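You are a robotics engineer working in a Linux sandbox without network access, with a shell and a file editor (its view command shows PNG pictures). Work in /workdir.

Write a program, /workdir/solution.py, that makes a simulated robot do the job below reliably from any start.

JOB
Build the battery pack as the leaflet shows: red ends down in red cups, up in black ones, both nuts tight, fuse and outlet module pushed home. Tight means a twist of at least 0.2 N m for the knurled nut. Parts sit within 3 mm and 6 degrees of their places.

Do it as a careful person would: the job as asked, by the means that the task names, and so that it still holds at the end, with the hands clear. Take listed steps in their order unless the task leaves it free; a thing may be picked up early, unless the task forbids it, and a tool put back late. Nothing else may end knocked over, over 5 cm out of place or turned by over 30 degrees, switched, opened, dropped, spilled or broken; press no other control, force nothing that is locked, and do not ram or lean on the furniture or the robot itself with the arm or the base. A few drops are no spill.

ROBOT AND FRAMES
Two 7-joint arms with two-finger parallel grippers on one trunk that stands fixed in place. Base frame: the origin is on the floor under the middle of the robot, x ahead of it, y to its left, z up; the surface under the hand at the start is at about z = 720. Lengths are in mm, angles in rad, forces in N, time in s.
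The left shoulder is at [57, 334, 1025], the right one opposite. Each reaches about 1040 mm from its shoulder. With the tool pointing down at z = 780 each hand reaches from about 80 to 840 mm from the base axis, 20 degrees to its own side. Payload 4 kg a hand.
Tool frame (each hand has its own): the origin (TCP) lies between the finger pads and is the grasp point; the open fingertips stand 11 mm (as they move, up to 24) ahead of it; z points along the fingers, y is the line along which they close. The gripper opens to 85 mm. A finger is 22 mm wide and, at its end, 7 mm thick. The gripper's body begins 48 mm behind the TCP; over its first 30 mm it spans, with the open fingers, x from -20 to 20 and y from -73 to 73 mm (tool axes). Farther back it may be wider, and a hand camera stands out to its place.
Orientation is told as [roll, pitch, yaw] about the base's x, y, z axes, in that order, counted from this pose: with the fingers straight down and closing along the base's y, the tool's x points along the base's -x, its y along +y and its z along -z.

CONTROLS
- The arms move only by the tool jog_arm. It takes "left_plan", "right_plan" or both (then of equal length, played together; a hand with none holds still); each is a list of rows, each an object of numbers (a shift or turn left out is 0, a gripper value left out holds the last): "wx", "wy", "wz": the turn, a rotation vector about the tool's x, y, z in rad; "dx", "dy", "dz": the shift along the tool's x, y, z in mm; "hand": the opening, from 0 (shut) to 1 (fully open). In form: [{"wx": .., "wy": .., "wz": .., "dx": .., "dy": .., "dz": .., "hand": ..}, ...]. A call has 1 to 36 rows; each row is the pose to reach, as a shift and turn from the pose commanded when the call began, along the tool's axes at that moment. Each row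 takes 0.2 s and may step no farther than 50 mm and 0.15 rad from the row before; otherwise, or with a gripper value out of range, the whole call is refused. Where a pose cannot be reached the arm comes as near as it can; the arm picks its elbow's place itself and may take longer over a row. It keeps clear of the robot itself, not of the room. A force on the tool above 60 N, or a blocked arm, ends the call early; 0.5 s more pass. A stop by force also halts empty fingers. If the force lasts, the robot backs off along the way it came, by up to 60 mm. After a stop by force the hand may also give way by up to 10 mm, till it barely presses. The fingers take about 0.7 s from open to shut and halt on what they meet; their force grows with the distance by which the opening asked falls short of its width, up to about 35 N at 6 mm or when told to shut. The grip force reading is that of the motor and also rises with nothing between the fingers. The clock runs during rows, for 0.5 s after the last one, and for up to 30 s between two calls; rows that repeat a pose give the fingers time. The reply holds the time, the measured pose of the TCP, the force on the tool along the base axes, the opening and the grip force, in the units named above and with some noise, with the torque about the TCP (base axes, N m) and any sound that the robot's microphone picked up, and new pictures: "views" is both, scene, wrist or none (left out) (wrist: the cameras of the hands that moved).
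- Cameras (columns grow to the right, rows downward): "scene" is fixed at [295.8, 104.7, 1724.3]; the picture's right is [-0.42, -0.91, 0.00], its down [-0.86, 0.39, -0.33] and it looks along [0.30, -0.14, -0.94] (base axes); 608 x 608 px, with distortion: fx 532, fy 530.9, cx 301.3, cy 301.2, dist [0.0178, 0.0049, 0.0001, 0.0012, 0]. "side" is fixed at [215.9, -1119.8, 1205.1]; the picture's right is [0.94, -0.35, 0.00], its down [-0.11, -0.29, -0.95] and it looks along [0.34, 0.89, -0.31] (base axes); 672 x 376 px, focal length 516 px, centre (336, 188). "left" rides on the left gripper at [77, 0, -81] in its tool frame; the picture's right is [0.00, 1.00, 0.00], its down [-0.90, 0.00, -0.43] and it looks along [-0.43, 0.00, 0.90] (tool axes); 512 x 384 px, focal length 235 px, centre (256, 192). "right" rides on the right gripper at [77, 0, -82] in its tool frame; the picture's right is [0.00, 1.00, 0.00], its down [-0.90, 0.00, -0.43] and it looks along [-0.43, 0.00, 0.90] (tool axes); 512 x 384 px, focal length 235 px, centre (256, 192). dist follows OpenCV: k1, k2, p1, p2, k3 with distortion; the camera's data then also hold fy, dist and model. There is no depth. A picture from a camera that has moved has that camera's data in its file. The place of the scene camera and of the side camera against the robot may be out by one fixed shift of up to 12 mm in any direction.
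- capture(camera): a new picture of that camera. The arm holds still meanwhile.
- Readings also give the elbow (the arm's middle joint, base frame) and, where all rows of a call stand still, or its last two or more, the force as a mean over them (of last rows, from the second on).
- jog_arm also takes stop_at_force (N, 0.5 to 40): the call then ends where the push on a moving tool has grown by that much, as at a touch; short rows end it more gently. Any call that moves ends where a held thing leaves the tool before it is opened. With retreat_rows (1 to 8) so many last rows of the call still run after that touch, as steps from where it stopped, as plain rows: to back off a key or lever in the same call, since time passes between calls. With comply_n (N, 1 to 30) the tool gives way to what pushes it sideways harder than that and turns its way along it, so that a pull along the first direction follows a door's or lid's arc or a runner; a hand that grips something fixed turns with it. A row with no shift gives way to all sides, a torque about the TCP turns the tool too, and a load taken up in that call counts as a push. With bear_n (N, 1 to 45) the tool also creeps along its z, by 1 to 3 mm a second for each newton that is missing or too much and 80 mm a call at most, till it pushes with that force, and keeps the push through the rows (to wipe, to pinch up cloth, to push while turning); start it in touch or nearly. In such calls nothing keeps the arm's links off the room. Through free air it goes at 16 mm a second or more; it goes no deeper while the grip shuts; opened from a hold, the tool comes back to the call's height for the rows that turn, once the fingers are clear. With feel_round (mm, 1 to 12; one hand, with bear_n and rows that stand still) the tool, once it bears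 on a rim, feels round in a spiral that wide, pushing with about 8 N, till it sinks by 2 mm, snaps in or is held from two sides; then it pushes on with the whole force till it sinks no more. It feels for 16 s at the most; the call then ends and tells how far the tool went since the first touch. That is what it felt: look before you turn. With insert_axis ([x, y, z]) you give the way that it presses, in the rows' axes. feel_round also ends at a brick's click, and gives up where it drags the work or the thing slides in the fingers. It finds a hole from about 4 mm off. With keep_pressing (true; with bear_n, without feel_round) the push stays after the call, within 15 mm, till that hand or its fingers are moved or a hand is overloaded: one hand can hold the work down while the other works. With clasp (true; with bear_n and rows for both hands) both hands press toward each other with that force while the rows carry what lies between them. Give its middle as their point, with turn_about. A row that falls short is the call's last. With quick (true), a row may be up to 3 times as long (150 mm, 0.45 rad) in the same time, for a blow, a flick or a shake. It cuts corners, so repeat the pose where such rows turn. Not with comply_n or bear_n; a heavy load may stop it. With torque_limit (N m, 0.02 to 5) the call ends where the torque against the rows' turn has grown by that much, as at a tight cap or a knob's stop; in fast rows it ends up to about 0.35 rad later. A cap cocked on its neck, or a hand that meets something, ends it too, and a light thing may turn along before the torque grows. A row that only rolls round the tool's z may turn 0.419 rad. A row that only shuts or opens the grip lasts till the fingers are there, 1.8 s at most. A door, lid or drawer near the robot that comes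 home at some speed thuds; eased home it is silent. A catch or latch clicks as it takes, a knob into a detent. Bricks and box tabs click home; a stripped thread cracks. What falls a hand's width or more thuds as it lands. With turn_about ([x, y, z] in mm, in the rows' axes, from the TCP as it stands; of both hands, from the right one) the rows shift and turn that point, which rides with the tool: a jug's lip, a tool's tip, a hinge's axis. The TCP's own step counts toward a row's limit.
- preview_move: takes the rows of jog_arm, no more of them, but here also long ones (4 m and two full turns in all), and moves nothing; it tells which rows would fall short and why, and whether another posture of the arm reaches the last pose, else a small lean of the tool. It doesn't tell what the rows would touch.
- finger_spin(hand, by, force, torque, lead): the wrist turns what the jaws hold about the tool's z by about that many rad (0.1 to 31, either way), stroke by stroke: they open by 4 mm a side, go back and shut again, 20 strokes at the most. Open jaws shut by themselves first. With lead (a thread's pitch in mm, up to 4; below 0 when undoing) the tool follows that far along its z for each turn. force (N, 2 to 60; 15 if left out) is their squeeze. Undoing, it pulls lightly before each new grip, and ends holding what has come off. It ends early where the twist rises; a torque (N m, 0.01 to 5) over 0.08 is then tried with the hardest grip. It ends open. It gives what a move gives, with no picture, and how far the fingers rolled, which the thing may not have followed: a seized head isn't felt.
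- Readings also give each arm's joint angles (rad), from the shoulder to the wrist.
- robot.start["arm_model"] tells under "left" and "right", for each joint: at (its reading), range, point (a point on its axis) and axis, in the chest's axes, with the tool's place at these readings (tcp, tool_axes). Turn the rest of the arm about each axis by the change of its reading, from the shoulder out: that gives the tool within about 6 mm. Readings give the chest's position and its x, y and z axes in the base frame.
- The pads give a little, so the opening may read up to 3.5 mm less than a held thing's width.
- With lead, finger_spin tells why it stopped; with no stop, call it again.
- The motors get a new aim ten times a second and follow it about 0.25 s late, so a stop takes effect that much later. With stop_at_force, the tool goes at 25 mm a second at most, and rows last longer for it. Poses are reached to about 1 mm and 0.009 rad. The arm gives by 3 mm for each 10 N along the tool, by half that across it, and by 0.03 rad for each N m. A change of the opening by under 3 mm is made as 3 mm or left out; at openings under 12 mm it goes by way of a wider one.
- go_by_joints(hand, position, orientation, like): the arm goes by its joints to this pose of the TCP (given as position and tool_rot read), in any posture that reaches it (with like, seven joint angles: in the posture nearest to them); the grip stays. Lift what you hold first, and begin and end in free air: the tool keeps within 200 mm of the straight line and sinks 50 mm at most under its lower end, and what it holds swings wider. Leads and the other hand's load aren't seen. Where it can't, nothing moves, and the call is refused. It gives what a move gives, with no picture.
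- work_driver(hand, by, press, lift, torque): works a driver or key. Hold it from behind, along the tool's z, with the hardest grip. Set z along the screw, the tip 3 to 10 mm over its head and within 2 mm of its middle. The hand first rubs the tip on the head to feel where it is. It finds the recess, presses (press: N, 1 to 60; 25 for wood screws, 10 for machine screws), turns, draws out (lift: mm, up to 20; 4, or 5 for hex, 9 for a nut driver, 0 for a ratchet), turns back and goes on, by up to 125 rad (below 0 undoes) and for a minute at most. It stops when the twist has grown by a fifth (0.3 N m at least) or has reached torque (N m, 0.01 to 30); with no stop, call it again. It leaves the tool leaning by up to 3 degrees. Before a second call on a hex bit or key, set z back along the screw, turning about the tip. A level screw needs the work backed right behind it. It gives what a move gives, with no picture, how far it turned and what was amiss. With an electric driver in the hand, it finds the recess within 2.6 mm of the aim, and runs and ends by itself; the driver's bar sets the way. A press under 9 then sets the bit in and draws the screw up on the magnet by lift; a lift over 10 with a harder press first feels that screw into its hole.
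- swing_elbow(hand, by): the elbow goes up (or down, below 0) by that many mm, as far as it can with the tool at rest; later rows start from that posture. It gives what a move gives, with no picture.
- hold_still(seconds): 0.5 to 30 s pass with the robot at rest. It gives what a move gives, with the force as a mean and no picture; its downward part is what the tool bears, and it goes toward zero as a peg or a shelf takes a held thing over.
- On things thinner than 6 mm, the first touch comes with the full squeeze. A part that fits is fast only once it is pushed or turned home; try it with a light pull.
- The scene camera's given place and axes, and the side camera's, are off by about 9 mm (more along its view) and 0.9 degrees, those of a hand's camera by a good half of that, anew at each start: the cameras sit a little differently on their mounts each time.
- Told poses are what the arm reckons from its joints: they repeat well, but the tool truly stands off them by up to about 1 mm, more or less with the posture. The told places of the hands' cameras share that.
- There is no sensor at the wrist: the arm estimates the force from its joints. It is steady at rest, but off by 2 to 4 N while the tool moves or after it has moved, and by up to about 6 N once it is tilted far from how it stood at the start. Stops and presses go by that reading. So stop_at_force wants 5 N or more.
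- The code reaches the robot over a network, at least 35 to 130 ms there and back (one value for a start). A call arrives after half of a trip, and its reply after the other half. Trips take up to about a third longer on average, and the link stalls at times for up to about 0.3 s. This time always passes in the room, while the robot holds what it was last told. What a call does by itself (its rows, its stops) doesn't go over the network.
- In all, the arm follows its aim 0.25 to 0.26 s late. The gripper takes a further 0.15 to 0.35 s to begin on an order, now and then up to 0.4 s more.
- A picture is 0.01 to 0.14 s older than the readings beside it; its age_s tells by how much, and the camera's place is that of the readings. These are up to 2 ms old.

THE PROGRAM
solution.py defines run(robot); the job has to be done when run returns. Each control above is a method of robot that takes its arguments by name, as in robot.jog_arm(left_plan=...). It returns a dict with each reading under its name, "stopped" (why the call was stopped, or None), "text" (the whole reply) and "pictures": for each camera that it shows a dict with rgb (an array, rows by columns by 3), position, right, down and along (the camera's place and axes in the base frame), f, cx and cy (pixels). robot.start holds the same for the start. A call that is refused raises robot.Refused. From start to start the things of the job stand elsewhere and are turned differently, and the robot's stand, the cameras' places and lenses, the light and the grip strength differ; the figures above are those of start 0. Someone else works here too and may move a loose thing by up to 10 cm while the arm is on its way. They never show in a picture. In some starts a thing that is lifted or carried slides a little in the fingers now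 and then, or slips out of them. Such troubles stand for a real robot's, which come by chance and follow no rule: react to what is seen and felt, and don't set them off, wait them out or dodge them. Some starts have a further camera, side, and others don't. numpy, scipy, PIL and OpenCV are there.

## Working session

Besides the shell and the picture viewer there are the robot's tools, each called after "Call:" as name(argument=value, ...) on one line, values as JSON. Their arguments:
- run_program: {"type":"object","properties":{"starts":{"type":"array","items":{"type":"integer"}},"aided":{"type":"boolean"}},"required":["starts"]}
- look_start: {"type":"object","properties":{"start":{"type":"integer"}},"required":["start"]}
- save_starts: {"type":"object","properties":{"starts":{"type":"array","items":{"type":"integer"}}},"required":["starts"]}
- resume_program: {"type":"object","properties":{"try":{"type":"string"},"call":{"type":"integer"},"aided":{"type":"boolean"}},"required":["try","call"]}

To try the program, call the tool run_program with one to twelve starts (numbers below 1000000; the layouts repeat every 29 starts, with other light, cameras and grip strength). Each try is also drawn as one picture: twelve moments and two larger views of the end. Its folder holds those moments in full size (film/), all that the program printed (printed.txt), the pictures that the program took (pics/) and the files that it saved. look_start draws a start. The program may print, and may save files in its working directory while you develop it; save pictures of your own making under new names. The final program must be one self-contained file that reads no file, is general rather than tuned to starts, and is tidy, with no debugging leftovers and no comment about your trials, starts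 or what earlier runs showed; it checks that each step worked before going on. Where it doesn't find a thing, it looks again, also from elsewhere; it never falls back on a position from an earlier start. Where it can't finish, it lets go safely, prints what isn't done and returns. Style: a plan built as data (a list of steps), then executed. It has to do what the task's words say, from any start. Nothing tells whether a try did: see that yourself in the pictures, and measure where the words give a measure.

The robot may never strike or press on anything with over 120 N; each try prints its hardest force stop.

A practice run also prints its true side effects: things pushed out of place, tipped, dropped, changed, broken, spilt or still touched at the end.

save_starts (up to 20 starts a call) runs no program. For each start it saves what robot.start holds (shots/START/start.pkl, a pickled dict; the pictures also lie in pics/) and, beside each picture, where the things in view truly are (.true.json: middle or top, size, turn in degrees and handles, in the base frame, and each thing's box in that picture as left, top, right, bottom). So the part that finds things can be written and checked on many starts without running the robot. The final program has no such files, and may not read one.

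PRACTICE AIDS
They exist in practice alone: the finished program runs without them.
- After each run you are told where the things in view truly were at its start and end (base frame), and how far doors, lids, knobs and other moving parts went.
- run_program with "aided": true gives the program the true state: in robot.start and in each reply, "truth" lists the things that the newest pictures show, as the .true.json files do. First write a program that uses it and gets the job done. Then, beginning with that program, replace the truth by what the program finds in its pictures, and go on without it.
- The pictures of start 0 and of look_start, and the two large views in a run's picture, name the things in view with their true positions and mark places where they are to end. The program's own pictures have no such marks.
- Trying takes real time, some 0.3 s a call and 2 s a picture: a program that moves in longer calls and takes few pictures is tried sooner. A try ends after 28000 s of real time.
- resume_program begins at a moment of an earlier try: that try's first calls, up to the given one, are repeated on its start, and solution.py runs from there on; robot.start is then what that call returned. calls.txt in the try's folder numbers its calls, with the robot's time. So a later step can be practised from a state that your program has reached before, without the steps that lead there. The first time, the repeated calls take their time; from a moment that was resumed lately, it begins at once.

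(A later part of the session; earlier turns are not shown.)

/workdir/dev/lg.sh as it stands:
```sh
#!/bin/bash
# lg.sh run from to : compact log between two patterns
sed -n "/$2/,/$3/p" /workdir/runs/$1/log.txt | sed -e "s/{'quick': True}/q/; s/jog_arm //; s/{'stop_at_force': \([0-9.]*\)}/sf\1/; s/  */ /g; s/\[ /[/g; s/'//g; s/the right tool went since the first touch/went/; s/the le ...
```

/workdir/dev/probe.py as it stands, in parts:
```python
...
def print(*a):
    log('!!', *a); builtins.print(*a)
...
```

```bash
cd /workdir; dev/lg.sh 021_start77 "STEP nut 1" "END" 200 | grep -v "follow\|miss" | sed 's/finger_spin {hand: right, lead: 1.0, /spin {/' | cut -c1-170
```

```text
STEP nut 1 t0 call 452
 #454 t630.4 q R [718. -12.9 877.9] r3 e[-0.2 -0. 0.6]/0.47 F[-0.8 -1.5 1.3] o37.2 q7 0.4 E[416 -156 1166]
 #456 t632.0 R [719.2 -13. 866.3] r3 e[0.3 -0.2 -0.2]/0.23 F[-1.4 -1. 0.6] o37.2
 GAUGE 5.75 base [719.97 -90.13 732. 0. 0. 0.03]
 #458 t633.8 sf10 R [718.6 -12.7 853.8] r4 e[-0.3 0.1 0.3]/0.25 F[-1.6 -2.2 -0.3] o37.2
 #459 t634.5 R [718.5 -12.9 853.6] r1 e[-0.4 -0.1 0.1]/0.25 F[-1.7 -2.1 -0.2] o37.2
 #460 t711.0 spin {by: 31, force: 8, torque: 0.07} R [715.9 -11.3 850.4] F[-0.5 -1.5 -0.4] o38.4 q7 -1.2 E[417 -155 1161]
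 > {fingers rolled: 12.008, strokes: 8} 
 SPUN base [717.88 -89.47 1.66] lean 3.1 padtilt -2.9 
 #462 t714.5 R [719. -13.7 849.4] r12 e[0.1 -0.9 -1. ]/0.22 F[-2.5 -0.1 0.3] o38.9
 #463 t781.1 spin {by: 31, force: 8, torque: 0.07} R [708.9 -11.3 847.8] F[-0.2 -1.2 -0.4] o38.4 q7 -2.7 E[406 -143 1174]
 > {fingers rolled: 12.566, strokes: 7} 
 SPUN base [715.19 -88.38 2.95] lean 2.9 padtilt -0.9 
 #465 t787.0 R [717.8 -11.7 847.8] r23 e[-1.1 1.1 0. ]/0.35 F[-2.2 1. -0.9] o38.9
 #466 t842.6 spin {by: 31, force: 8, torque: 0.07} R [710.7 -9.9 847.2] F[-0.8 -0.9 -1. ] o38.4 q7 2.1 E[427 -172 1158]
 > the twist at the wrist rose to the torque asked for {fingers rolled: 5.48, strokes: 7} 
 SPUN base [714.8 -87.48 3.12] lean 2.4 padtilt 1.8 
 #468 t845.8 R [716.7 -12.4 846.9] r11 e[-2.2 0.4 -0.3]/0.29 F[-4.1 -0.2 -0.5] o39.1
 #469 t851.9 spin {by: 0.87, force: 15, torque: 0.33} R [716.7 -8.4 848. ] F[-0.8 0. 0.8] o37.9 q7 -0.1 E[423 -164 1158]
 > {fingers rolled: 0.873, strokes: 1} 
 SPUN base [719.14 -86.63 0.52] lean 3.4 padtilt -0.8 
 #471 t854.4 R [719. -13.8 847.8] r7 e[0.1 -1. -0.2]/0.39 F[-1.7 -0.7 -0.4] o37.9
 #472 t860.8 spin {by: 0.87, force: 15, torque: 0.33} R [715.9 -9.7 848.3] F[-2. -2. -1.] o38.4 q7 -0.1 E[423 -162 1157]
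 > {fingers rolled: 0.873, strokes: 1} 
 SPUN base [719.88 -86.4 -0.23] lean 3.0 padtilt -0.3 
 #474 t863.3 R [718.3 -13.6 848.1] r7 e[-0.6 -0.8 -0.2]/0.47 F[-0.4 -0.9 -0.8] o38.4
 #475 t869.7 spin {by: 0.87, force: 15, torque: 0.33} R [715.9 -11.6 849.2] F[-2.7 -0.8 -1.2] o38.9 q7 -0.1 E[422 -166 1164]
 > {fingers rolled: 0.873, strokes: 1} 
 SPUN base [720.32 -86.3 -0.45] lean 3.3 padtilt -0.8 
 #477 t872.1 R [718.4 -13.1 848.1] r7 e[-0.5 -0.3 -1.1]/0.40 F[-2.8 0.1 -2.2] o38.9
 #478 t878.5 spin {by: 0.87, force: 15, torque: 0.33} R [716.8 -10.9 850.2] F[-0.2 -0.3 0.6] o38.4 q7 -0.1 E[424 -162 1153]
 > {fingers rolled: 0.873, strokes: 1} 
 SPUN base [720.57 -86.27 -0.72] lean 2.9 padtilt -0.1 
 #480 t880.9 R [718.8 -13. 849.4] r7 e[-0.1 -0.2 -0.8]/0.26 F[0. 0.5 -0.9] o38.4
 #481 t887.0 spin {by: 0.87, force: 15, torque: 0.33} R [718.2 -10.5 851.2] F[-1.1 -0.4 0. ] o38.4 q7 -0.1 E[424 -162 1152]
 > {fingers rolled: 0.873, strokes: 1} 
 SPUN base [720.97 -86.27 -0.88] lean 3.0 padtilt -0.4 
 #483 t889.5 R [718.7 -13. 850.8] r7 e[-0.2 -0.2 -0.4]/0.11 F[-2.1 -0.1 -0.6] o38.9
 #484 t895.6 spin {by: 0.87, force: 15, torque: 0.33} R [717.8 -11. 851.9] F[-1.1 -1.4 1.1] o38.9 q7 -0.1 E[424 -161 1152]
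 > {fingers rolled: 0.873, strokes: 1} 
 SPUN base [721.14 -85.94 -1.21] lean 3.0 padtilt -0.1 
 #486 t898.0 R [719. -12.8 851.9] r7 e[0.1 0. 0. ]/0.32 F[-0.4 -0.3 -0.1] o38.9
 #487 t904.4 spin {by: 0.87, force: 15, torque: 0.33} R [718.1 -11.7 852.5] F[-0.6 -0.9 -1.4] o38.4 q7 -0.1 E[423 -164 1157]
 > {fingers rolled: 0.873, strokes: 1} 
 SPUN base [721.09 -85.84 -1.05] lean 3.3 padtilt -0.5 
 #489 t905.8 R [718.1 -11.6 865.6] r2 e[-0. 0.1 -0.9]/0.06 F[-0.1 -1.7 -0.9] o38.4
 GAUGE 0.50 base [721.1 -85.69 732. 0. -0. -1. ]
 #491 t906.9 R [717.9 -11.5 893. ] r1 e[-0.2 0.2 -1.1]/0.32 F[-0.8 -1.1 -2.1] o38.4
 v14 bears nut True share 1.00 [0.83 0.97] [723. -7. 830.]
!! nut 1: the nut is not tight
 #493 t908.6 R [717.9 -11.4 944. ] r3 e[-0.1 0.2 0.3]/0.31 F[-1.1 -1.7 -0.1] o38.4
 #495 t912.0 q L [553.4 272. 948.4] r13 e[-0.4 -1. -0.2]/0.59 F[-1. -0.3 1.4] o85.2 q7 3.0 E[272 315 1388] R [600.9 -106.8 941.1] r13 e[-0.4 0.7 0.3]/0.33 F[-1.2 -1.6 -2.
 #496 t913.6 swing_elbow {hand: right, by: 300} R [601.1 -107. 941.1] F[-1.6 0. -1.7] o85.2 q7 1.8 E[323 -242 1341]
 #500 t918.0 q L [601.1 -6.2 941.3] r16 e[-0.1 0.3 -0.7]/0.27 F[-0.2 -1.3 0. ] o85.2 q7 2.0 E[290 86 1279] R [571.8 -285.4 945.1] r16 e[-0.4 0.1 0.1]/0.38 F[-1. -1.2 -0.3
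 #501 t920.4 q L [601.8 -6.5 942.2] r9 e[0.6 0. 0.2]/0.42 F[-0.4 0.1 -1.2] o85.2 q7 2.0 E[291 86 1278] R [556.9 -386.3 947. ] r9 e[0.9 -0.3 -0.2]/0.24 F[-1. -1.8 -0.6] o8
 #505 t924.5 q L [712.4 68.9 956.2] r14 e[0.3 -0.5 -0.1]/0.25 F[0.1 -0.1 2.2] o85.2 q7 0.6 E[285 103 1299] R [727.2 -394.2 954.8] r14 e[0.2 0.6 0.7]/0.44 F[-1.4 0.6 -2.2]
 #509 t926.4 q L [728.2 287.3 955. ] r4 e[-0.3 1.1 -1.3]/0.21 F[0.8 -0.3 1.8] o85.2 q7 0.6 E[320 158 1308] R [710. -177.8 954.4] r4 e[0.1 1. 0.3]/0.26 F[-1.9 -2. -2. ] o8
 #513 t928.6 q L [558.8 195.8 958.5] r6 e[0.7 -0.4 0.3]/0.17 F[0.9 0.6 2. ] o85.2 q7 0.4 E[174 109 1365] R [689.3 -181.6 947.4] r6 e[-0.1 -0.2 0.2]/0.37 F[-1.1 -0.9 -0.7]
 #517 t931.4 q L [691.1 68.4 947.8] r8 e[-0.5 -0. -0.8]/0.47 F[0.3 -0.4 0.6] o85.2 q7 1.3 E[393 152 1211] R [556.4 -304.8 956.6] r8 e[-0.1 0. 0.5]/0.31 F[-1.8 0. -0.9] o8
 #521 t941.1 q L [448.7 469. 979.5] r8 e[-1.3 -1. -0.5]/0.55 F[0.1 -1.6 0.8] o85.2 q7 1.2 E[249 251 1393] R [720.7 -8.7 872.4] r8 e[-0.6 -0.2 -0.3]/0.16 F[-1.8 -0.4 -0.4]
 #523 t942.6 R [721.6 -8.2 860.8] r3 e[0.2 0.1 -0.7]/0.16 F[-2.3 -1.8 -1.5] o37.9
 GAUGE 1.00 base [721.1 -85.69 732. 0. -0. -1.09]
 #525 t944.3 sf10 R [721.4 -8.2 848.9] r4 e[-0. 0.1 -0.3]/0.21 F[-1.9 -0.8 -1. ] o37.9
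 #526 t945.1 R [721.4 -8.2 849. ] r1 e[-0. 0.1 0.1]/0.19 F[-1.9 -0.8 -0.9] o37.9
 #527 t956.9 spin {by: 31, force: 8, torque: 0.07} R [721.6 -8. 849.2] F[-1.4 -0.5 -1.1] o38.4 q7 0.0 E[427 -164 1147]
 > the twist at the wrist rose to the torque asked for {fingers rolled: 0.209, strokes: 2} 
 SPUN base [721.26 -85.65 -1.13] lean 3.6 padtilt 0.3 
 #529 t959.2 R [721.4 -8.5 849.1] r6 e[-0. -0.2 -0.1]/0.31 F[-2.7 -0.3 0.9] o38.4
 #530 t973.1 spin {by: 0.87, force: 15, torque: 0.33} R [721. -9. 849.] F[-0.6 -0.4 -1.8] o39.1 q7 0.1 E[427 -165 1147]
 > the twist at the wrist rose to the torque asked for {fingers rolled: 0.367, strokes: 2} 
 SPUN base [721.02 -85.72 -1.21] lean 3.4 padtilt 0.2 
 #532 t974.4 R [720.4 -8.1 863.1] r2 e[-0.6 0.9 0.1]/0.30 F[-1. -0.7 -1.6] o39.1
 GAUGE 1.00 base [721.22 -85.41 732. 0. -0. -1.14]
 #534 t975.8 R [720.3 -8.8 890.7] r1 e[-0.5 -0.2 -0.3]/0.29 F[-0.4 -1.2 -0.7] o39.1
 v32 bears nut True share 1.00 [0.81 0.97] [723. -7. 830.]
 #537 t979.4 q L [449.8 469.1 978.9] r9 e[-0.2 -0.9 -1.1]/0.18 F[-0.6 -2.4 0.5] o85.2 q7 1.2 E[250 250 1392] R [449.6 -469.9 980.1] r9 e[-0.2 0.1 0.8]/0.09 F[0. -0.4 -0.5
END t979 calls 537
```

```bash
cd /workdir; ls runs/020_start77 | grep -v "^g[0-9]"; ls runs/020_start77/film; python -c "
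from PIL import Image
im=Image.open('runs/020_start77/film.png'); print(im.size)"; cat shots/0/pics/*scene.true.json 2>/dev/null | head -c 900; ls shots/0 shots/0/pics
```

```text
calls.txt
film
film.png
log.txt
pics
printed.txt
solution.py
start.pkl
states.pkl
views.pkl
00_0s.png
01_59s.png
02_89s.png
03_130s.png
04_184s.png
05_255s.png
06_321s.png
07_455s.png
08_625s.png
09_988s.png
10_1097s.png
11_1235s.png
(1280, 1000)
{"time_s": 0.0, "things": [{"name": "lithium cell", "centre": [638.0, 276.0, 764.0], "size": [18.0, 18.0, 65.0], "yaw": 136.0, "tilt": 0, "foot_top_z": [732.0, 797.0], "box": [126, 355, 147, 373]}, {"name": "lithium cell", "centre": [821.0, 348.0, 764.0], "size": [18.0, 18.0, 65.0], "yaw": -117.0, "tilt": 0, "foot_top_z": [732.0, 797.0], "box": [60, 286, 82, 306]}, {"name": "lithium cell", "centre": [576.0, 271.0, 764.0], "size": [18.0, 18.0, 65.0], "yaw": -151.0, "tilt": 0, "foot_top_z": [732.0, 797.0], "box": [140, 385, 160, 397]}, {"name": "lithium cell", "centre": [624.0, 120.0, 764.0], "size": [18.0, 18.0, 65.0], "yaw": -120.0, "tilt": 0, "foot_top_z": [732.0, 797.0], "box": [211, 328, 225, 346]}, {"name": "lithium cell", "centre": [499.0, 244.0, 764.0], "size": [18.0, 18.0, 65.0], "yaw": 104.0, "tilt": 0, "foot_top_z": [732.0, 797.0], "box": [169, 418, 188, 434]}, {"name": "lithiumshots/0:
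pics
start.pkl

shots/0/pics:
000_left.json
000_left.png
000_left.true.json
000_right.json
000_right.png
000_right.true.json
000_scene.json
000_scene.png
000_scene.true.json
000_side.json
000_side.png
000_side.true.json
```

View /workdir/runs/020_start77/film.png

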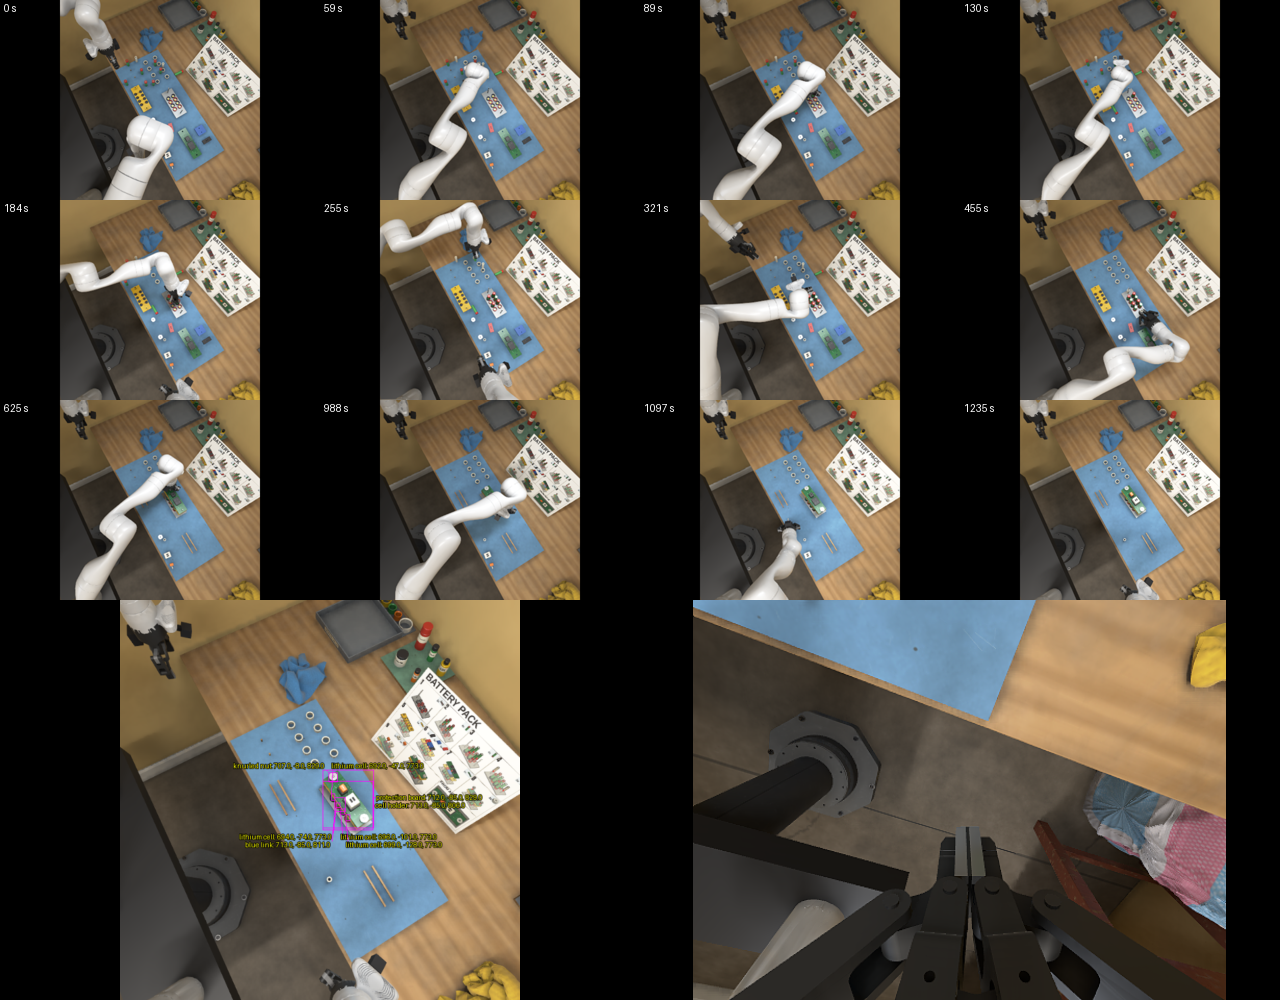

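```bash
cd /workdir; ls src dev | head -150; wc -l src/*.py; diff dev/bak/src_2030/70_work.py src/70_work.py
```

```text
dev:
S0.pkl
S1.pkl
S10.pkl
S11.pkl
S12.pkl
S13.pkl
S14.pkl
S15.pkl
S16.pkl
S17.pkl
S18.pkl
S19.pkl
S2.pkl
S20.pkl
S21.pkl
S22.pkl
S23.pkl
S24.pkl
S25.pkl
S3.pkl
S4.pkl
S5.pkl
S6.pkl
S7.pkl
S8.pkl
S9.pkl
all.py
bak
base.py
build.py
cal.py
cams4.pkl
crop.py
e1.py
e2.py
e3.py
e4.py
e5.py
e50.py
e51.py
e52.py
e53.py
e54.py
e55.py
e56.py
e57.py
ed.py
endview.py
f.sh
fake.py
gs.py
kin.py
kin2.py
lg.sh
lib.py
m1.py
m2.py
m3.py
m4.py
meas.py
mock.py
mounts.pkl
o1.txt
o2.txt
prints.pkl
probe.py
scene0.pkl
scene1.pkl
scene13.pkl
scene14.pkl
scene16.pkl
scene17.pkl
scene2.pkl
scene21.pkl
scene3.pkl
scene4.pkl
scene8.pkl
scene9.pkl
sheet.py
sift.pkl
sift.py
st.py
t1.py
t10.py
t11.py
t12.py
t13.py
t14.py
t15.py
t16.py
t17.py
t18.py
t19.py
t2.py
t20.py
t21.py
t22.py
t23.py
t24.py
t3.py
t30.py
t31.py
t32.py
t33.py
t34.py
t35.py
t36.py
t37.py
t38.py
t39.py
t4.py
t40.py
t41.py
t42.py
t43.py
t44.py
t45.py
t46.py
t47.py
t48.py
t49.py
t5.py
t50.py
t51.py
t52.py
t53.py
t54.py
t55.py
t56.py
t57.py
t58.py
t59.py
t6.py
t60.py
t7.py
t8.py
t9.py
x1.py
x2.py
x3.py
x4.py
x5.py
x6.py
x7.py
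x8.py
x9.py

src:
10_geometry.py
   258 src/10_geometry.py
   189 src/20_shapes.py
   316 src/30_vision.py
   170 src/35_search.py
   348 src/40_scene.py
    60 src/45_relief.py
   297 src/50_arms.py
   299 src/60_routes.py
   422 src/70_work.py
    36 src/90_plan.py
  2395 total
14a15
> SHOWINGS = ((-35, 25), (30, 0))
20c21,22
< THREAD, PITCH, TWIST, TIGHT = 5.5, 1.0, 0.33, 0.26
---
> THREAD, PITCH, STROKE = 5.5, 1.0, 50.0
> SNUG, TIGHT, TWIST = 0.07, 0.26, 0.33
22c24
< MOST_MOVES, MOST_TROUBLES, MOST_CHECKS, MOST_SPINS = 40, 9, 3, 7
---
> MOST_MOVES, MOST_TROUBLES, MOST_CHECKS, MOST_SPINS = 60, 15, 3, 7
74c76
<             if slid_score > score + 0.1 + 0.12 * arm.checks or score < SEEN and not arm.checks:
---
>             if slid_score > score + 0.12 + 0.1 * arm.checks or score < SEEN and not arm.checks:
85,86c87,88
<         """Shows a load to the other hand's camera, to learn how it lies in the fingers."""
<         other, load = self.body.other(arm), arm.load
---
>         """Shows a load to the other hand's camera in two attitudes, to learn how it lies in the fingers."""
>         other, load, shots = self.body.other(arm), arm.load, []
88,91c90,98
<         shown, attitude = shift(620, arm.side * 20, 960) @ facing(arm.side * 30, 0), facing(arm.side * 75, 72)
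<         eye = apply(shown, load.middle) - apply(attitude, other.told_mount[:3, 3] + (170 + load.shape.radius / 2) * (Z - X / 8))
<         self.body.travel({arm: (shown, None), other: (pose(eye) @ attitude, FULL_OPENING)}, self.relief())
<         (score, place), slid = self.scene.fit_load([self.body.look(arm), self.body.look(other)], load)
---
>         point, attitude = np.array([620, arm.side * 20, 950]), facing(arm.side * 75, 72)
>         eye = point - apply(attitude, other.told_mount[:3, 3] + (170 + load.shape.radius / 2) * (Z - X / 8))
>         for heading, lean in SHOWINGS:
>             shown = pose(point) @ turn(X, -arm.side * lean) @ facing(arm.side * heading, 0) @ pose(-load.middle)
>             self.body.travel({arm: (shown, None), other: (pose(eye) @ attitude, FULL_OPENING)}, self.relief())
>             shots.append((arm.told, self.body.look(other)))
>         for told, view in shots:
>             view.tool = arm.told @ inv(told) @ view.tool
>         (score, place), slid = self.scene.fit_load([self.body.look(arm)] + [view for _, view in shots], load)
272c279,282
<         if self.sink(arm, level) > SEATED and self.feel_round(arm, level) > SEATED:
---
>         height = self.sink(arm, level)
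>         if height > SEATED:
>             height = self.feel_round(arm, level)
>         if height > SEATED:
273a284
>         return height
276,277c287
<         height = self.sink(arm, level)
<         if height < -SEATED:
---
>         if self.slide_home(arm, step, level) < -SEATED:
280,281d289
<         if height > SEATED:
<             self.slide_home(arm, step, level)
301c309
<         for arm, heading in itertools.product(self.body.arms, range(0, 360, 30)):
---
>         for arm, heading in itertools.product(self.body.arms, range(0, 360, 15)):
303c311
<             cost = arm.strain(tool) + angle(tool[:3, 2], -Z) / 2 + gap(arm.tool, tool)[0] / 1000
---
>             cost = arm.strain(tool) + angle(tool[:3, 2], -Z) / 2 + 40 * abs(tool[2, 1]) + gap(arm.tool, tool)[0] / 1000
324a333,342
>     def spin(self, arm, tool, **how):
>         """Turns a nut till it stops, each time from a tool pose over its axis. Returns why it stopped, or nothing."""
>         for _ in range(MOST_SPINS):
>             start = shift(z=min(arm.tool[2, 3] - tool[2, 3], 0)) @ tool
>             self.body.play({arm: stretch(arm.target, start, 5, 8, arm.windings(start)[0])})
>             why = self.body.work(arm, "finger_spin", lead=PITCH, **how)["stopped"]
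>             if why:
>                 return why
>         return ""
> 
325a344
>         """Runs a nut down lightly; then tightens it in short strokes, in which the pads of a leaning hand stay upright."""
330,335c349,351
<         for _ in range(MOST_SPINS):
<             why = self.body.work(arm, "finger_spin", by=31, force=15, torque=TWIST, lead=PITCH)["stopped"] or ""
<             if why:
<                 break
<             upright = aligning(arm.tool[:3, 2], tool[:3, 2]) @ pose(axes=arm.tool[:3, :3])
<             self.body.glide(arm, shift(*tool[:2, 3], arm.tool[2, 3]) @ upright)
---
>         why = self.spin(arm, tool, by=31, force=8, torque=SNUG)
>         if why:
>             why = self.spin(arm, tool @ turn(Z, -STROKE / 2), by=np.radians(STROKE), force=15, torque=TWIST)
```

```bash
cd /workdir; cat src/70_work.py src/90_plan.py
```

```text
# ---------------------------------------------------------------------------
# The work: looking, fetching, passing, seating, and checking each of them.
# ---------------------------------------------------------------------------

# Stations of a hand camera: x and distance from the middle of the point that it looks at, heading and tilt.
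# The second sweep is made only where the first one leaves something unfound; after trouble they are staggered.
SWEEPS = (
    ((620, 330, 180, 0), (660, 110, 225, -5), (740, 110, -25, 25), (760, 340, 0, 25), (570, 250, 0, 20), (690, 190, -90, 0)),
    ((700, 480, -90, 0), (620, 80, -90, 0), (850, 140, -20, 35), (830, 420, 15, 35), (590, 470, 30, 15), (560, 100, -30, 10)),
)
STATION_ORDER = ((0, 1), (1, 0), (2, 3), (3, 2), (4, 5), (5, 4))
STAGGERS = (0, 35, -35)
SHOWINGS = ((-35, 25), (30, 0))
UNSEEN_TABLE = [box(680, 0, 420, 1400, TABLE_HEIGHT, 850), box(980, 0, 160, 1400, TABLE_HEIGHT, 1020)]
TOUCH, PUSH = 7.0, 22.0
GIVE = 0.8
SEEN = 0.25
SEATED, PLUGGED, PLUG_GRIP = 4.0, 5.5, 11.5
THREAD, PITCH, STROKE = 5.5, 1.0, 50.0
SNUG, TIGHT, TWIST = 0.07, 0.26, 0.33
NUT_GRIP, NUT_OPENING = 3.5, 38
MOST_MOVES, MOST_TROUBLES, MOST_CHECKS, MOST_SPINS = 60, 15, 3, 7
AIMS = (0.5, 0.5, 0.6, 0.8, np.inf)


class Builder:
    """Carries out the steps of the plan."""

    def __init__(self, robot):
        self.body, self.scene = Body(robot), Scene()
        self.fitted, self.done, self.troubles, self.failures = {}, set(), 0, []
        self.stale, self.doubtful = True, False

    def relief(self, *but):
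        return Relief(self.scene.solids(*but) or UNSEEN_TABLE)

    def seat(self, step):
        return self.scene.one(step.host).pose @ step.offset

    # -- Looking --

    def sweep(self, stations):
        """Views of the whole mat from both hands."""
        middle, views = (self.scene.mat.middle[1] if self.scene.mat else -50) + STAGGERS[self.troubles % 3], []
        for pair in STATION_ORDER:
            goals = {}
            for arm, station in zip(self.body.arms, pair):
                x, y, heading, tilt = stations[station]
                point = np.array([x, middle + arm.side * y, TABLE_HEIGHT + MAT_THICKNESS])
                goals[arm] = arm.looking_at(point, 330, facing(arm.side * heading, tilt)), FULL_OPENING
            self.body.travel(goals, self.relief())
            for arm in self.body.arms:
                views.append(self.body.look(arm))
                views[-1].cover_hand(arm.load.solids if arm.load else ())
        return views

    def take_stock(self):
        views, held = [], [arm.load for arm in self.body.arms if arm.load]
        for stations in SWEEPS:
            views += self.sweep(stations)
            self.scene.take_in(views, held)
            if not self.scene.missing(PARTS, held):
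                break
        if not self.scene.pack:
            raise Trouble("the base was not found")
        self.stale = False

    def glance(self, arm, things):
        """One picture, which sets right the poses of the hand, its load and some things."""
        view, hiding = self.body.look(arm), []
        view.error.pose = np.eye(4) if things else arm.error
        if arm.load:
            (score, arm.load.pose), (slid_score, _) = self.scene.fit_load([view], arm.load)
            if slid_score > score + 0.12 + 0.1 * arm.checks or score < SEEN and not arm.checks:
                raise Trouble(f"the {arm.load.shape.name} may have slid in the fingers")
            hiding = moved(view.hand, arm.load.solids)
        if things:
            if self.scene.follow(view, things, hiding) < SEEN:
                self.stale = True
                raise Trouble(f"the {things[0].shape.name} is not where it was")
            arm.error = view.error.pose
        return view

    def examine(self, arm):
        """Shows a load to the other hand's camera in two attitudes, to learn how it lies in the fingers."""
        other, load, shots = self.body.other(arm), arm.load, []
        arm.error = other.error = np.eye(4)
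        point, attitude = np.array([620, arm.side * 20, 950]), facing(arm.side * 75, 72)
        eye = point - apply(attitude, other.told_mount[:3, 3] + (170 + load.shape.radius / 2) * (Z - X / 8))
        for heading, lean in SHOWINGS:
            shown = pose(point) @ turn(X, -arm.side * lean) @ facing(arm.side * heading, 0) @ pose(-load.middle)
            self.body.travel({arm: (shown, None), other: (pose(eye) @ attitude, FULL_OPENING)}, self.relief())
            shots.append((arm.told, self.body.look(other)))
        for told, view in shots:
            view.tool = arm.told @ inv(told) @ view.tool
        (score, place), slid = self.scene.fit_load([self.body.look(arm)] + [view for _, view in shots], load)
        if slid[0] > score + 0.04:
            score, place = slid
        load.pose = load.gripped = place
        arm.checks += 1
        if score < SEEN or arm.checks > MOST_CHECKS:
            self.shed(arm)

    # -- Handling --

    def take_hold(self, arm, thing, place, width):
        """Shuts a hand on a part that is at a place."""
        self.body.grip(arm, 0)
        if not width - 5 < arm.opening < width + 2.5:
            self.body.grip(arm, max(width, arm.opening) + 8)
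            raise Trouble(f"the fingers did not shut on the {thing.shape.name}")
        thing.pose = thing.gripped = squared(thing.shape, inv(arm.tool) @ place, width)
        arm.load, arm.width, arm.checks = thing, width, 0

    def let_go(self, arm, place):
        """Opens a hand as far as there is room, leaves its part at a place, and rises."""
        thing, arm.load = arm.load, None
        self.body.grip(arm, arm.width + self.relief().slack(arm.tool, arm.width, 14))
        thing.pose, thing.askew = place, False
        self.scene.things.append(thing)
        self.body.rise(arm, 6, 20, 42)
        return thing

    def sink(self, arm, level, force=TOUCH):
        """Goes straight down till the hand pushes with a force, or would at a level. Returns its height over that."""
        depths, whole = [0.0], arm.target[2, 3] - level + force * GIVE
        while depths[-1] < whole:
            depths.append(min(depths[-1] + (5 if 6 < depths[-1] < whole - 22 and force == TOUCH else 2), whole))
        self.body.play({arm: [shift(z=-depth) @ arm.target for depth in depths[1:] or depths]}, stop_at_force=force)
        height = arm.tool[2, 3] - level
        if gap(arm.aim, arm.told)[0] > 3:
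            self.body.play({arm: [shift(z=-1) @ arm.tool]})
        return height

    def shed(self, arm):
        """Puts down a load on a free spot by touch, however it lies in the fingers."""
        shape, attitude = arm.load.shape, aligning(arm.target[:3, 2], -Z) @ pose(axes=arm.target[:3, :3])
        lowest = pose(free_spots(self.body, self.scene, shape)[0] + fingertip(arm.opening) * Z) @ attitude
        self.body.travel({arm: (arm.within_reach(shift(z=2 * shape.radius) @ lowest), None)}, self.relief())
        self.sink(arm, lowest[2, 3])
        arm.load, self.stale = None, True
        self.body.grip(arm, min(arm.opening + 14, FULL_OPENING))

    def creep(self, arm, path):
        """Goes through row poses as far as nothing is in the way. Returns whether the hand got within 2 mm of the end."""
        reply = self.body.play({arm: [arm.within_reach(tool) for tool in path]}, stop_at_force=10)
        return not reply["stopped"] or arm.tool[2, 3] < path[-1][2, 3] + 2

    def approach(self, move, opening):
        """Looks at a move's thing from just over it. Returns the way down to it, or None if it lies otherwise than thought."""
        arm, thing, planned = move.arm, move.thing, move.thing.pose
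        rise = self.relief().excess(move.tool[None], arm.bulk(opening), 12)[0] + 18
        self.body.travel({arm: (shift(z=rise) @ move.tool, opening)}, self.relief())
        view = self.glance(arm, [thing])
        if not self.troubles and next(self.scene.gone(view), None):
            raise Trouble("something has been moved")
        if self.scene.turn_round(view, thing):
            return None
        if thing.shape.fold == ROUND:
            thing.pose = pose(thing.pose[:3, 3]) @ aligning(planned[:3, 2], thing.pose[:3, 2]) @ pose(axes=planned[:3, :3])
        tool = thing.pose @ inv(planned) @ move.tool
        return stretch(arm.target, shift(z=rise - 6) @ tool, 10) + [shift(z=z) @ tool for z in (*np.arange(rise - 14, 6, -8), 3, 0)]

    def fetch(self, move, step):
        arm, thing = move.arm, move.thing
        path = self.approach(move, min(move.width + self.relief(thing).slack(move.tool, move.width, 20), FULL_OPENING))
        if path:
            if not self.creep(arm, path):
                raise Trouble(f"the fingers met something on the way to the {thing.shape.name}")
            self.take_hold(arm, thing, thing.pose, move.width)
            self.scene.things.remove(thing)

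    def push(self, move, step):
        arm, path = move.arm, self.approach(move, 40)
        if path:
            self.body.grip(arm, 0)
            self.stale = True
            self.failures.append((arm, move.tool))
            if self.creep(arm, path):
                self.body.glide(arm, move.taking @ arm.target, 3, stop_at_force=14)
                self.body.glide(arm, pose(-2 * unit(move.taking[:3, 3])) @ arm.target)
            self.body.rise(arm, 6, 20, 42)

    def hand_over(self, move, step):
        giver, taker, planned = move.arm, self.body.other(move.arm), move.arm.load.pose
        opening, taker.error = min(move.width + 16, FULL_OPENING), np.eye(4)
        self.body.travel({giver: (move.tool, None), taker: (move.tool @ move.taking @ shift(z=-STANDOFF), opening)}, self.relief())
        self.glance(giver, [])
        offered, views = Thing(step.shape, giver.tool @ giver.load.pose), [self.body.look(taker)]
        goal = offered.pose @ inv(planned) @ move.taking
        self.body.glide(taker, goal @ shift(z=-24))
        try:
            if self.body.glide(taker, goal, 8, stop_at_force=10)["stopped"]:
                raise Trouble("the hands did not meet well")
            views.append(self.body.look(taker))
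            fingers = Solids(moved(giver.tool, gripper(giver.opening)))
            traces = [Trace(view, offered, fingers) for view in views]
            adjust(traces, [Freedom([offered], pose(offered.middle), OFFERED)], [3, 2, 1.5])
            self.take_hold(taker, giver.load, offered.pose, move.width)
        except Trouble:
            self.body.glide(taker, goal @ shift(z=-STANDOFF))
            raise
        giver.load = None
        self.body.grip(giver, min(giver.width + 12, FULL_OPENING))
        self.body.glide(giver, giver.target @ shift(z=-STANDOFF))

    def park(self, move, step):
        arm, planned = move.arm, move.arm.load.pose
        self.body.travel({arm: (shift(z=16) @ move.tool, None)}, self.relief())
        self.glance(arm, [])
        tool = move.tool @ planned @ inv(arm.load.pose)
        self.body.glide(arm, shift(z=6) @ tool)
        if self.sink(arm, tool[2, 3]) > SEATED:
            self.stale = True
            raise Trouble("something is in the way on the mat")
        self.glance(arm, [self.let_go(arm, move.tool @ planned)])

    def deliver(self, move, step):
        arm = move.arm
        twin = inv(self.seat(step)) @ move.tool @ arm.load.pose

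        def over(height):
            return shift(z=height) @ self.seat(step) @ twin @ inv(arm.load.pose)

        def lower(path):
            if not self.creep(arm, path):
                self.stale = True
                raise Trouble(f"something is in the way of the {step.shape.name}")

        low, foot = step.entry + 3, apply(self.seat(step), step.shape.hull)[:, 2].min()
        high = max(self.relief().excess(move.tool[None], arm.bulk(arm.opening), 16)[0] + 14, low + 8, CRUISE + 10 - foot)
        covering = step.shape in LARGE_PARTS
        self.body.travel({arm: (shift(-70 * covering) @ over(high), None)}, self.relief())
        self.glance(arm, self.scene.pack)
        lower(stretch(arm.target, over(high), 25) + stretch(over(high), over(low + 3), 5) + [over(low)])
        for near_enough in AIMS:
            self.glance(arm, [] if covering else self.scene.pack)
            arm.aim = arm.told
            if self.miss(arm, over(0)) < near_enough:
                break
            self.body.play({arm: stretch(arm.target, over(low + 3), 20) + [over(low + 1.5), over(low)]})
        step.insert(self, arm, step, over(0)[2, 3])
        self.adopt(self.let_go(arm, self.seat(step)), step)
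        self.confirm(arm, step)

    @staticmethod
    def miss(arm, tool):
        """How far, sideways, the underside of the load is from where it would be at a tool pose."""
        hull = apply(arm.load.pose, arm.load.shape.hull)
        now, then = apply(arm.tool, hull), apply(tool, hull)
        return norm((now - then)[then[:, 2] < then[:, 2].min() + 1, :2], axis=1).max()

    def in_seat(self, thing, step):
        """Whether a thing is in a step's seat, or farther down its thread than that."""
        seat = self.seat(step)
        place = shift(z=np.clip(apply(seat, thing.shape.middle)[2] - thing.middle[2], 0, THREAD)) @ thing.pose
        return any(np.less(gap(place, twin), (2.5, 7)).all() for twin in seat @ step.shape.twins)

    def adopt(self, thing, step):
        self.scene.join(thing, self.scene.one(step.host).seat @ step.offset)
        self.fitted[step.name] = thing

    def confirm(self, arm, step):
        """Looks whether a step's part is in its seat; if not, it counts as loose again."""
        if self.scene.bears_out(self.glance(arm, self.scene.pack), self.fitted[step.name], True) is False:
            self.scene.pack.remove(self.fitted.pop(step.name))
            raise Trouble(f"the {step.shape.name} is not seen in its place")

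    # -- Ways to bring a part home; `level` is the height of the hand when the part is there --

    def feel_round(self, arm, level):
        """Feels for the hole with a part that bears on a rim, and lowers it. Returns its height over its seat."""
        self.body.play({arm: [arm.target]}, bear_n=8, feel_round=3, insert_axis=(-arm.tool[2, :3]).tolist())
        return self.sink(arm, level)

    def slide_home(self, arm, step, level):
        height = self.sink(arm, level)
        if height > SEATED:
            height = self.feel_round(arm, level)
        if height > SEATED:
            raise Trouble(f"the {step.shape.name} does not go down")
        return height

    def set_on_thread(self, arm, step, level):
        if self.slide_home(arm, step, level) < -SEATED:
            arm.load.pose = arm.load.gripped = arm.load.pose @ about(NUT.middle, UPSIDE_DOWN)
            raise Trouble("the nut does not take the thread this way up")

    def plug_in(self, arm, step, level):
        if self.sink(arm, level) < PLUG_GRIP and self.sink(arm, level, PUSH) < PLUGGED:
            return
        if self.feel_round(arm, level) > PLUG_GRIP or self.sink(arm, level, PUSH) > PLUGGED:
            raise Trouble(f"the {step.shape.name} does not go in")

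    # -- Ways to make a part fast once it is in --

    def hover(self, step, height, opening):
        """Brings the hand that reaches it best over a step's part, pointing at a spot on that part's axis.

        Returns the arm, and its pose with the fingertips at that spot.
        """
        def pointing(attitude):
            tips = apply(self.fitted[step.name].pose, height * Z)
            return pose(tips, attitude[:3, :3]) @ shift(z=-fingertip(opening))

        options = []
        for arm, heading in itertools.product(self.body.arms, range(0, 360, 15)):
            tool = pointing(arm.within_reach(shift(z=3) @ pointing(facing(heading, 0))))
            cost = arm.strain(tool) + angle(tool[:3, 2], -Z) / 2 + 40 * abs(tool[2, 1]) + gap(arm.tool, tool)[0] / 1000
            options.append((cost + self.relief().crowding(shift(z=3)[None] @ tool, opening)[0].clip(0, 9), arm, tool))
        _, arm, tool = min(options, key=lambda option: option[0])
        self.body.travel({arm: (shift(z=24) @ tool, opening)}, self.relief())
        self.glance(arm, self.scene.pack)
        self.body.play({arm: [arm.within_reach(shift(z=z) @ pointing(tool)) for z in (20, 16, 13)]})
        return arm, pointing(tool)

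    def press_home(self, step):
        arm, tool = self.hover(step, step.shape.high[2], 0)
        self.sink(arm, tool[2, 3])
        height = self.sink(arm, tool[2, 3], PUSH + 8)
        self.body.rise(arm, 6, 20, 42)
        self.confirm(arm, step)
        if height > SEATED:
            raise Trouble(f"the {step.shape.name} stands proud")

    def gauge(self, arm, nut):
        """Looks how high on its rod a nut is, and returns its height over the board."""
        self.scene.sound(self.glance(arm, self.scene.pack), nut, BOARD_TOP + np.arange(-1, THREAD + 3, 0.25))
        return nut.seat[2, 3] - BOARD_TOP

    def spin(self, arm, tool, **how):
        """Turns a nut till it stops, each time from a tool pose over its axis. Returns why it stopped, or nothing."""
        for _ in range(MOST_SPINS):
            start = shift(z=min(arm.tool[2, 3] - tool[2, 3], 0)) @ tool
            self.body.play({arm: stretch(arm.target, start, 5, 8, arm.windings(start)[0])})
            why = self.body.work(arm, "finger_spin", lead=PITCH, **how)["stopped"]
            if why:
                return why
        return ""

    def tighten(self, step):
        """Runs a nut down lightly; then tightens it in short strokes, in which the pads of a leaning hand stay upright."""
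        nut = self.fitted[step.name]
        arm, tool = self.hover(step, NUT_GRIP, NUT_OPENING)
        tool = shift(z=BOARD_TOP - nut.seat[2, 3] + min(self.gauge(arm, nut), THREAD)) @ tool
        self.body.play({arm: [shift(z=z) @ tool for z in (9, 5, 2, 0)]}, stop_at_force=10)
        why = self.spin(arm, tool, by=31, force=8, torque=SNUG)
        if why:
            why = self.spin(arm, tool @ turn(Z, -STROKE / 2), by=np.radians(STROKE), force=15, torque=TWIST)
        self.body.rise(arm, 5, 14)
        height = self.gauge(arm, nut)
        self.body.rise(arm, 28)
        self.confirm(arm, step)
        slipping = re.search(r"at about ([\d.]+) N m", why)
        if height > 2.5 or not (float(slipping[1]) >= TIGHT if slipping else "torque" in why):
            raise Trouble("the nut is not tight")

    # -- One step --

    def advance(self, step):
        """Makes the next move toward the end of a step."""
        if self.doubtful and self.body.holder:
            self.examine(self.body.holder)
        self.doubtful = False
        if self.stale:
            self.take_stock()
        if step.name in self.fitted:
            if step.secure:
                step.secure(self, step)
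            self.done.add(step.name)
            return
        things = [thing for thing in self.scene.loose if thing.shape is step.shape]
        for thing in things:
            if self.in_seat(thing, step):
                return self.adopt(thing, step)
        if not things and not self.body.holder:
            raise Trouble(f"no {step.shape.name} was found")
        move = Router(self.body, self.scene, step, self.seat(step), self.failures).next_move(things)
        if move is NO_MOVE:
            if self.body.holder:
                self.shed(self.body.holder)
            raise Trouble(f"no way was found to fit the {step.shape.name}")
        try:
            getattr(self, move.kind)(move, step)
        except Trouble:
            self.failures.append((move.arm, move.taking if move.kind == "hand_over" else move.tool))
            if move.thing in self.scene.loose and self.troubles:
                self.scene.things.remove(move.thing)
            raise

    def recover(self):
        """After trouble the hands rise; a part that is still held is to be examined, else all is looked over anew."""
        for arm in self.body.arms:
            with contextlib.suppress(Trouble):
                if arm.tool[2, 3] < 930:
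                    self.body.rise(arm, 8, 25, 50)
        self.doubtful, self.stale = True, self.stale or not self.body.holder

    def carry_out(self, step):
        """Returns whether the step got done."""
        self.troubles, self.failures = 0, []
        for _ in range(MOST_MOVES):
            try:
                self.advance(step)
            except Trouble as trouble:
                print(f"{step.name}: {trouble}")
                self.troubles += 1
                self.recover()
            if step.name in self.done or self.troubles == MOST_TROUBLES:
                break
        return step.name in self.done

    def stand_clear(self):
        """Puts down what is still held, and takes the hands away from the work."""
        for arm in self.body.arms:
            with contextlib.suppress(Trouble):
                if arm.load:
                    self.shed(arm)
        with contextlib.suppress(Trouble):
            self.body.travel({arm: (arm.rest, None) for arm in self.body.arms}, self.relief())


# ---------------------------------------------------------------------------
# The plan, in the leaflet's order. A step has its part, the thing and the pose
# in which that has its seat, the way down from first touch to seat, how it is
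# put in, how it is made fast afterwards, and how far the hand may lean.
# ---------------------------------------------------------------------------

Step = namedtuple("Step", "name shape host offset entry insert secure most_lean", defaults=(Builder.slide_home, None, 90))

PLAN = [
    *(Step(f"cell {i + 1}, red end up", CELL, BASE, shift(x, y, 9.7), 12.8)
      for i, (x, y, colour) in enumerate(CUPS) if colour == "black"),
    *(Step(f"cell {i + 1}, red end down", CELL, BASE, shift(x, y, 74.7) @ UPSIDE_DOWN, 12.8)
      for i, (x, y, colour) in enumerate(CUPS) if colour == "red"),
    *(Step(f"sleeve {i + 1}", SLEEVE, BASE, shift(0, y, 9.7), ROD_TOP - 9.7) for i, y in enumerate(RODS)),
    Step("holder", HOLDER, BASE, shift(0, 0, 64.7), ROD_TOP - 64.7),
    Step("red link", RED_LINK, HOLDER, shift(0, 40.5, 10), 14),
    Step("black link", BLACK_LINK, HOLDER, shift(0, -40.5, 10), 14),
    Step("blue link", BLUE_LINK, HOLDER, shift(0, 0, 10), 14),
    Step("board", BOARD, BASE, shift(0, 0, 84.7), ROD_TOP - 84.7),
    *(Step(f"nut {i + 1}", NUT, BASE, shift(0, y, BOARD_TOP + THREAD), ROD_TOP - BOARD_TOP - THREAD,
           Builder.set_on_thread, Builder.tighten, most_lean=7)
      for i, y in enumerate(RODS)),
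    Step("fuse", FUSE, BOARD, pose(FUSE_SOCKET), 16.2, Builder.plug_in, Builder.press_home),
    Step("outlet module", OUTLET, BOARD, pose(OUTLET_SOCKET), 9.2, Builder.plug_in, Builder.press_home),
]


def run(robot):
    builder = Builder(robot)
    for index, step in enumerate(PLAN):
        if not builder.carry_out(step):
            print("Not done:", "; ".join(step.name for step in PLAN[index:]))
            break
    builder.stand_clear()
```

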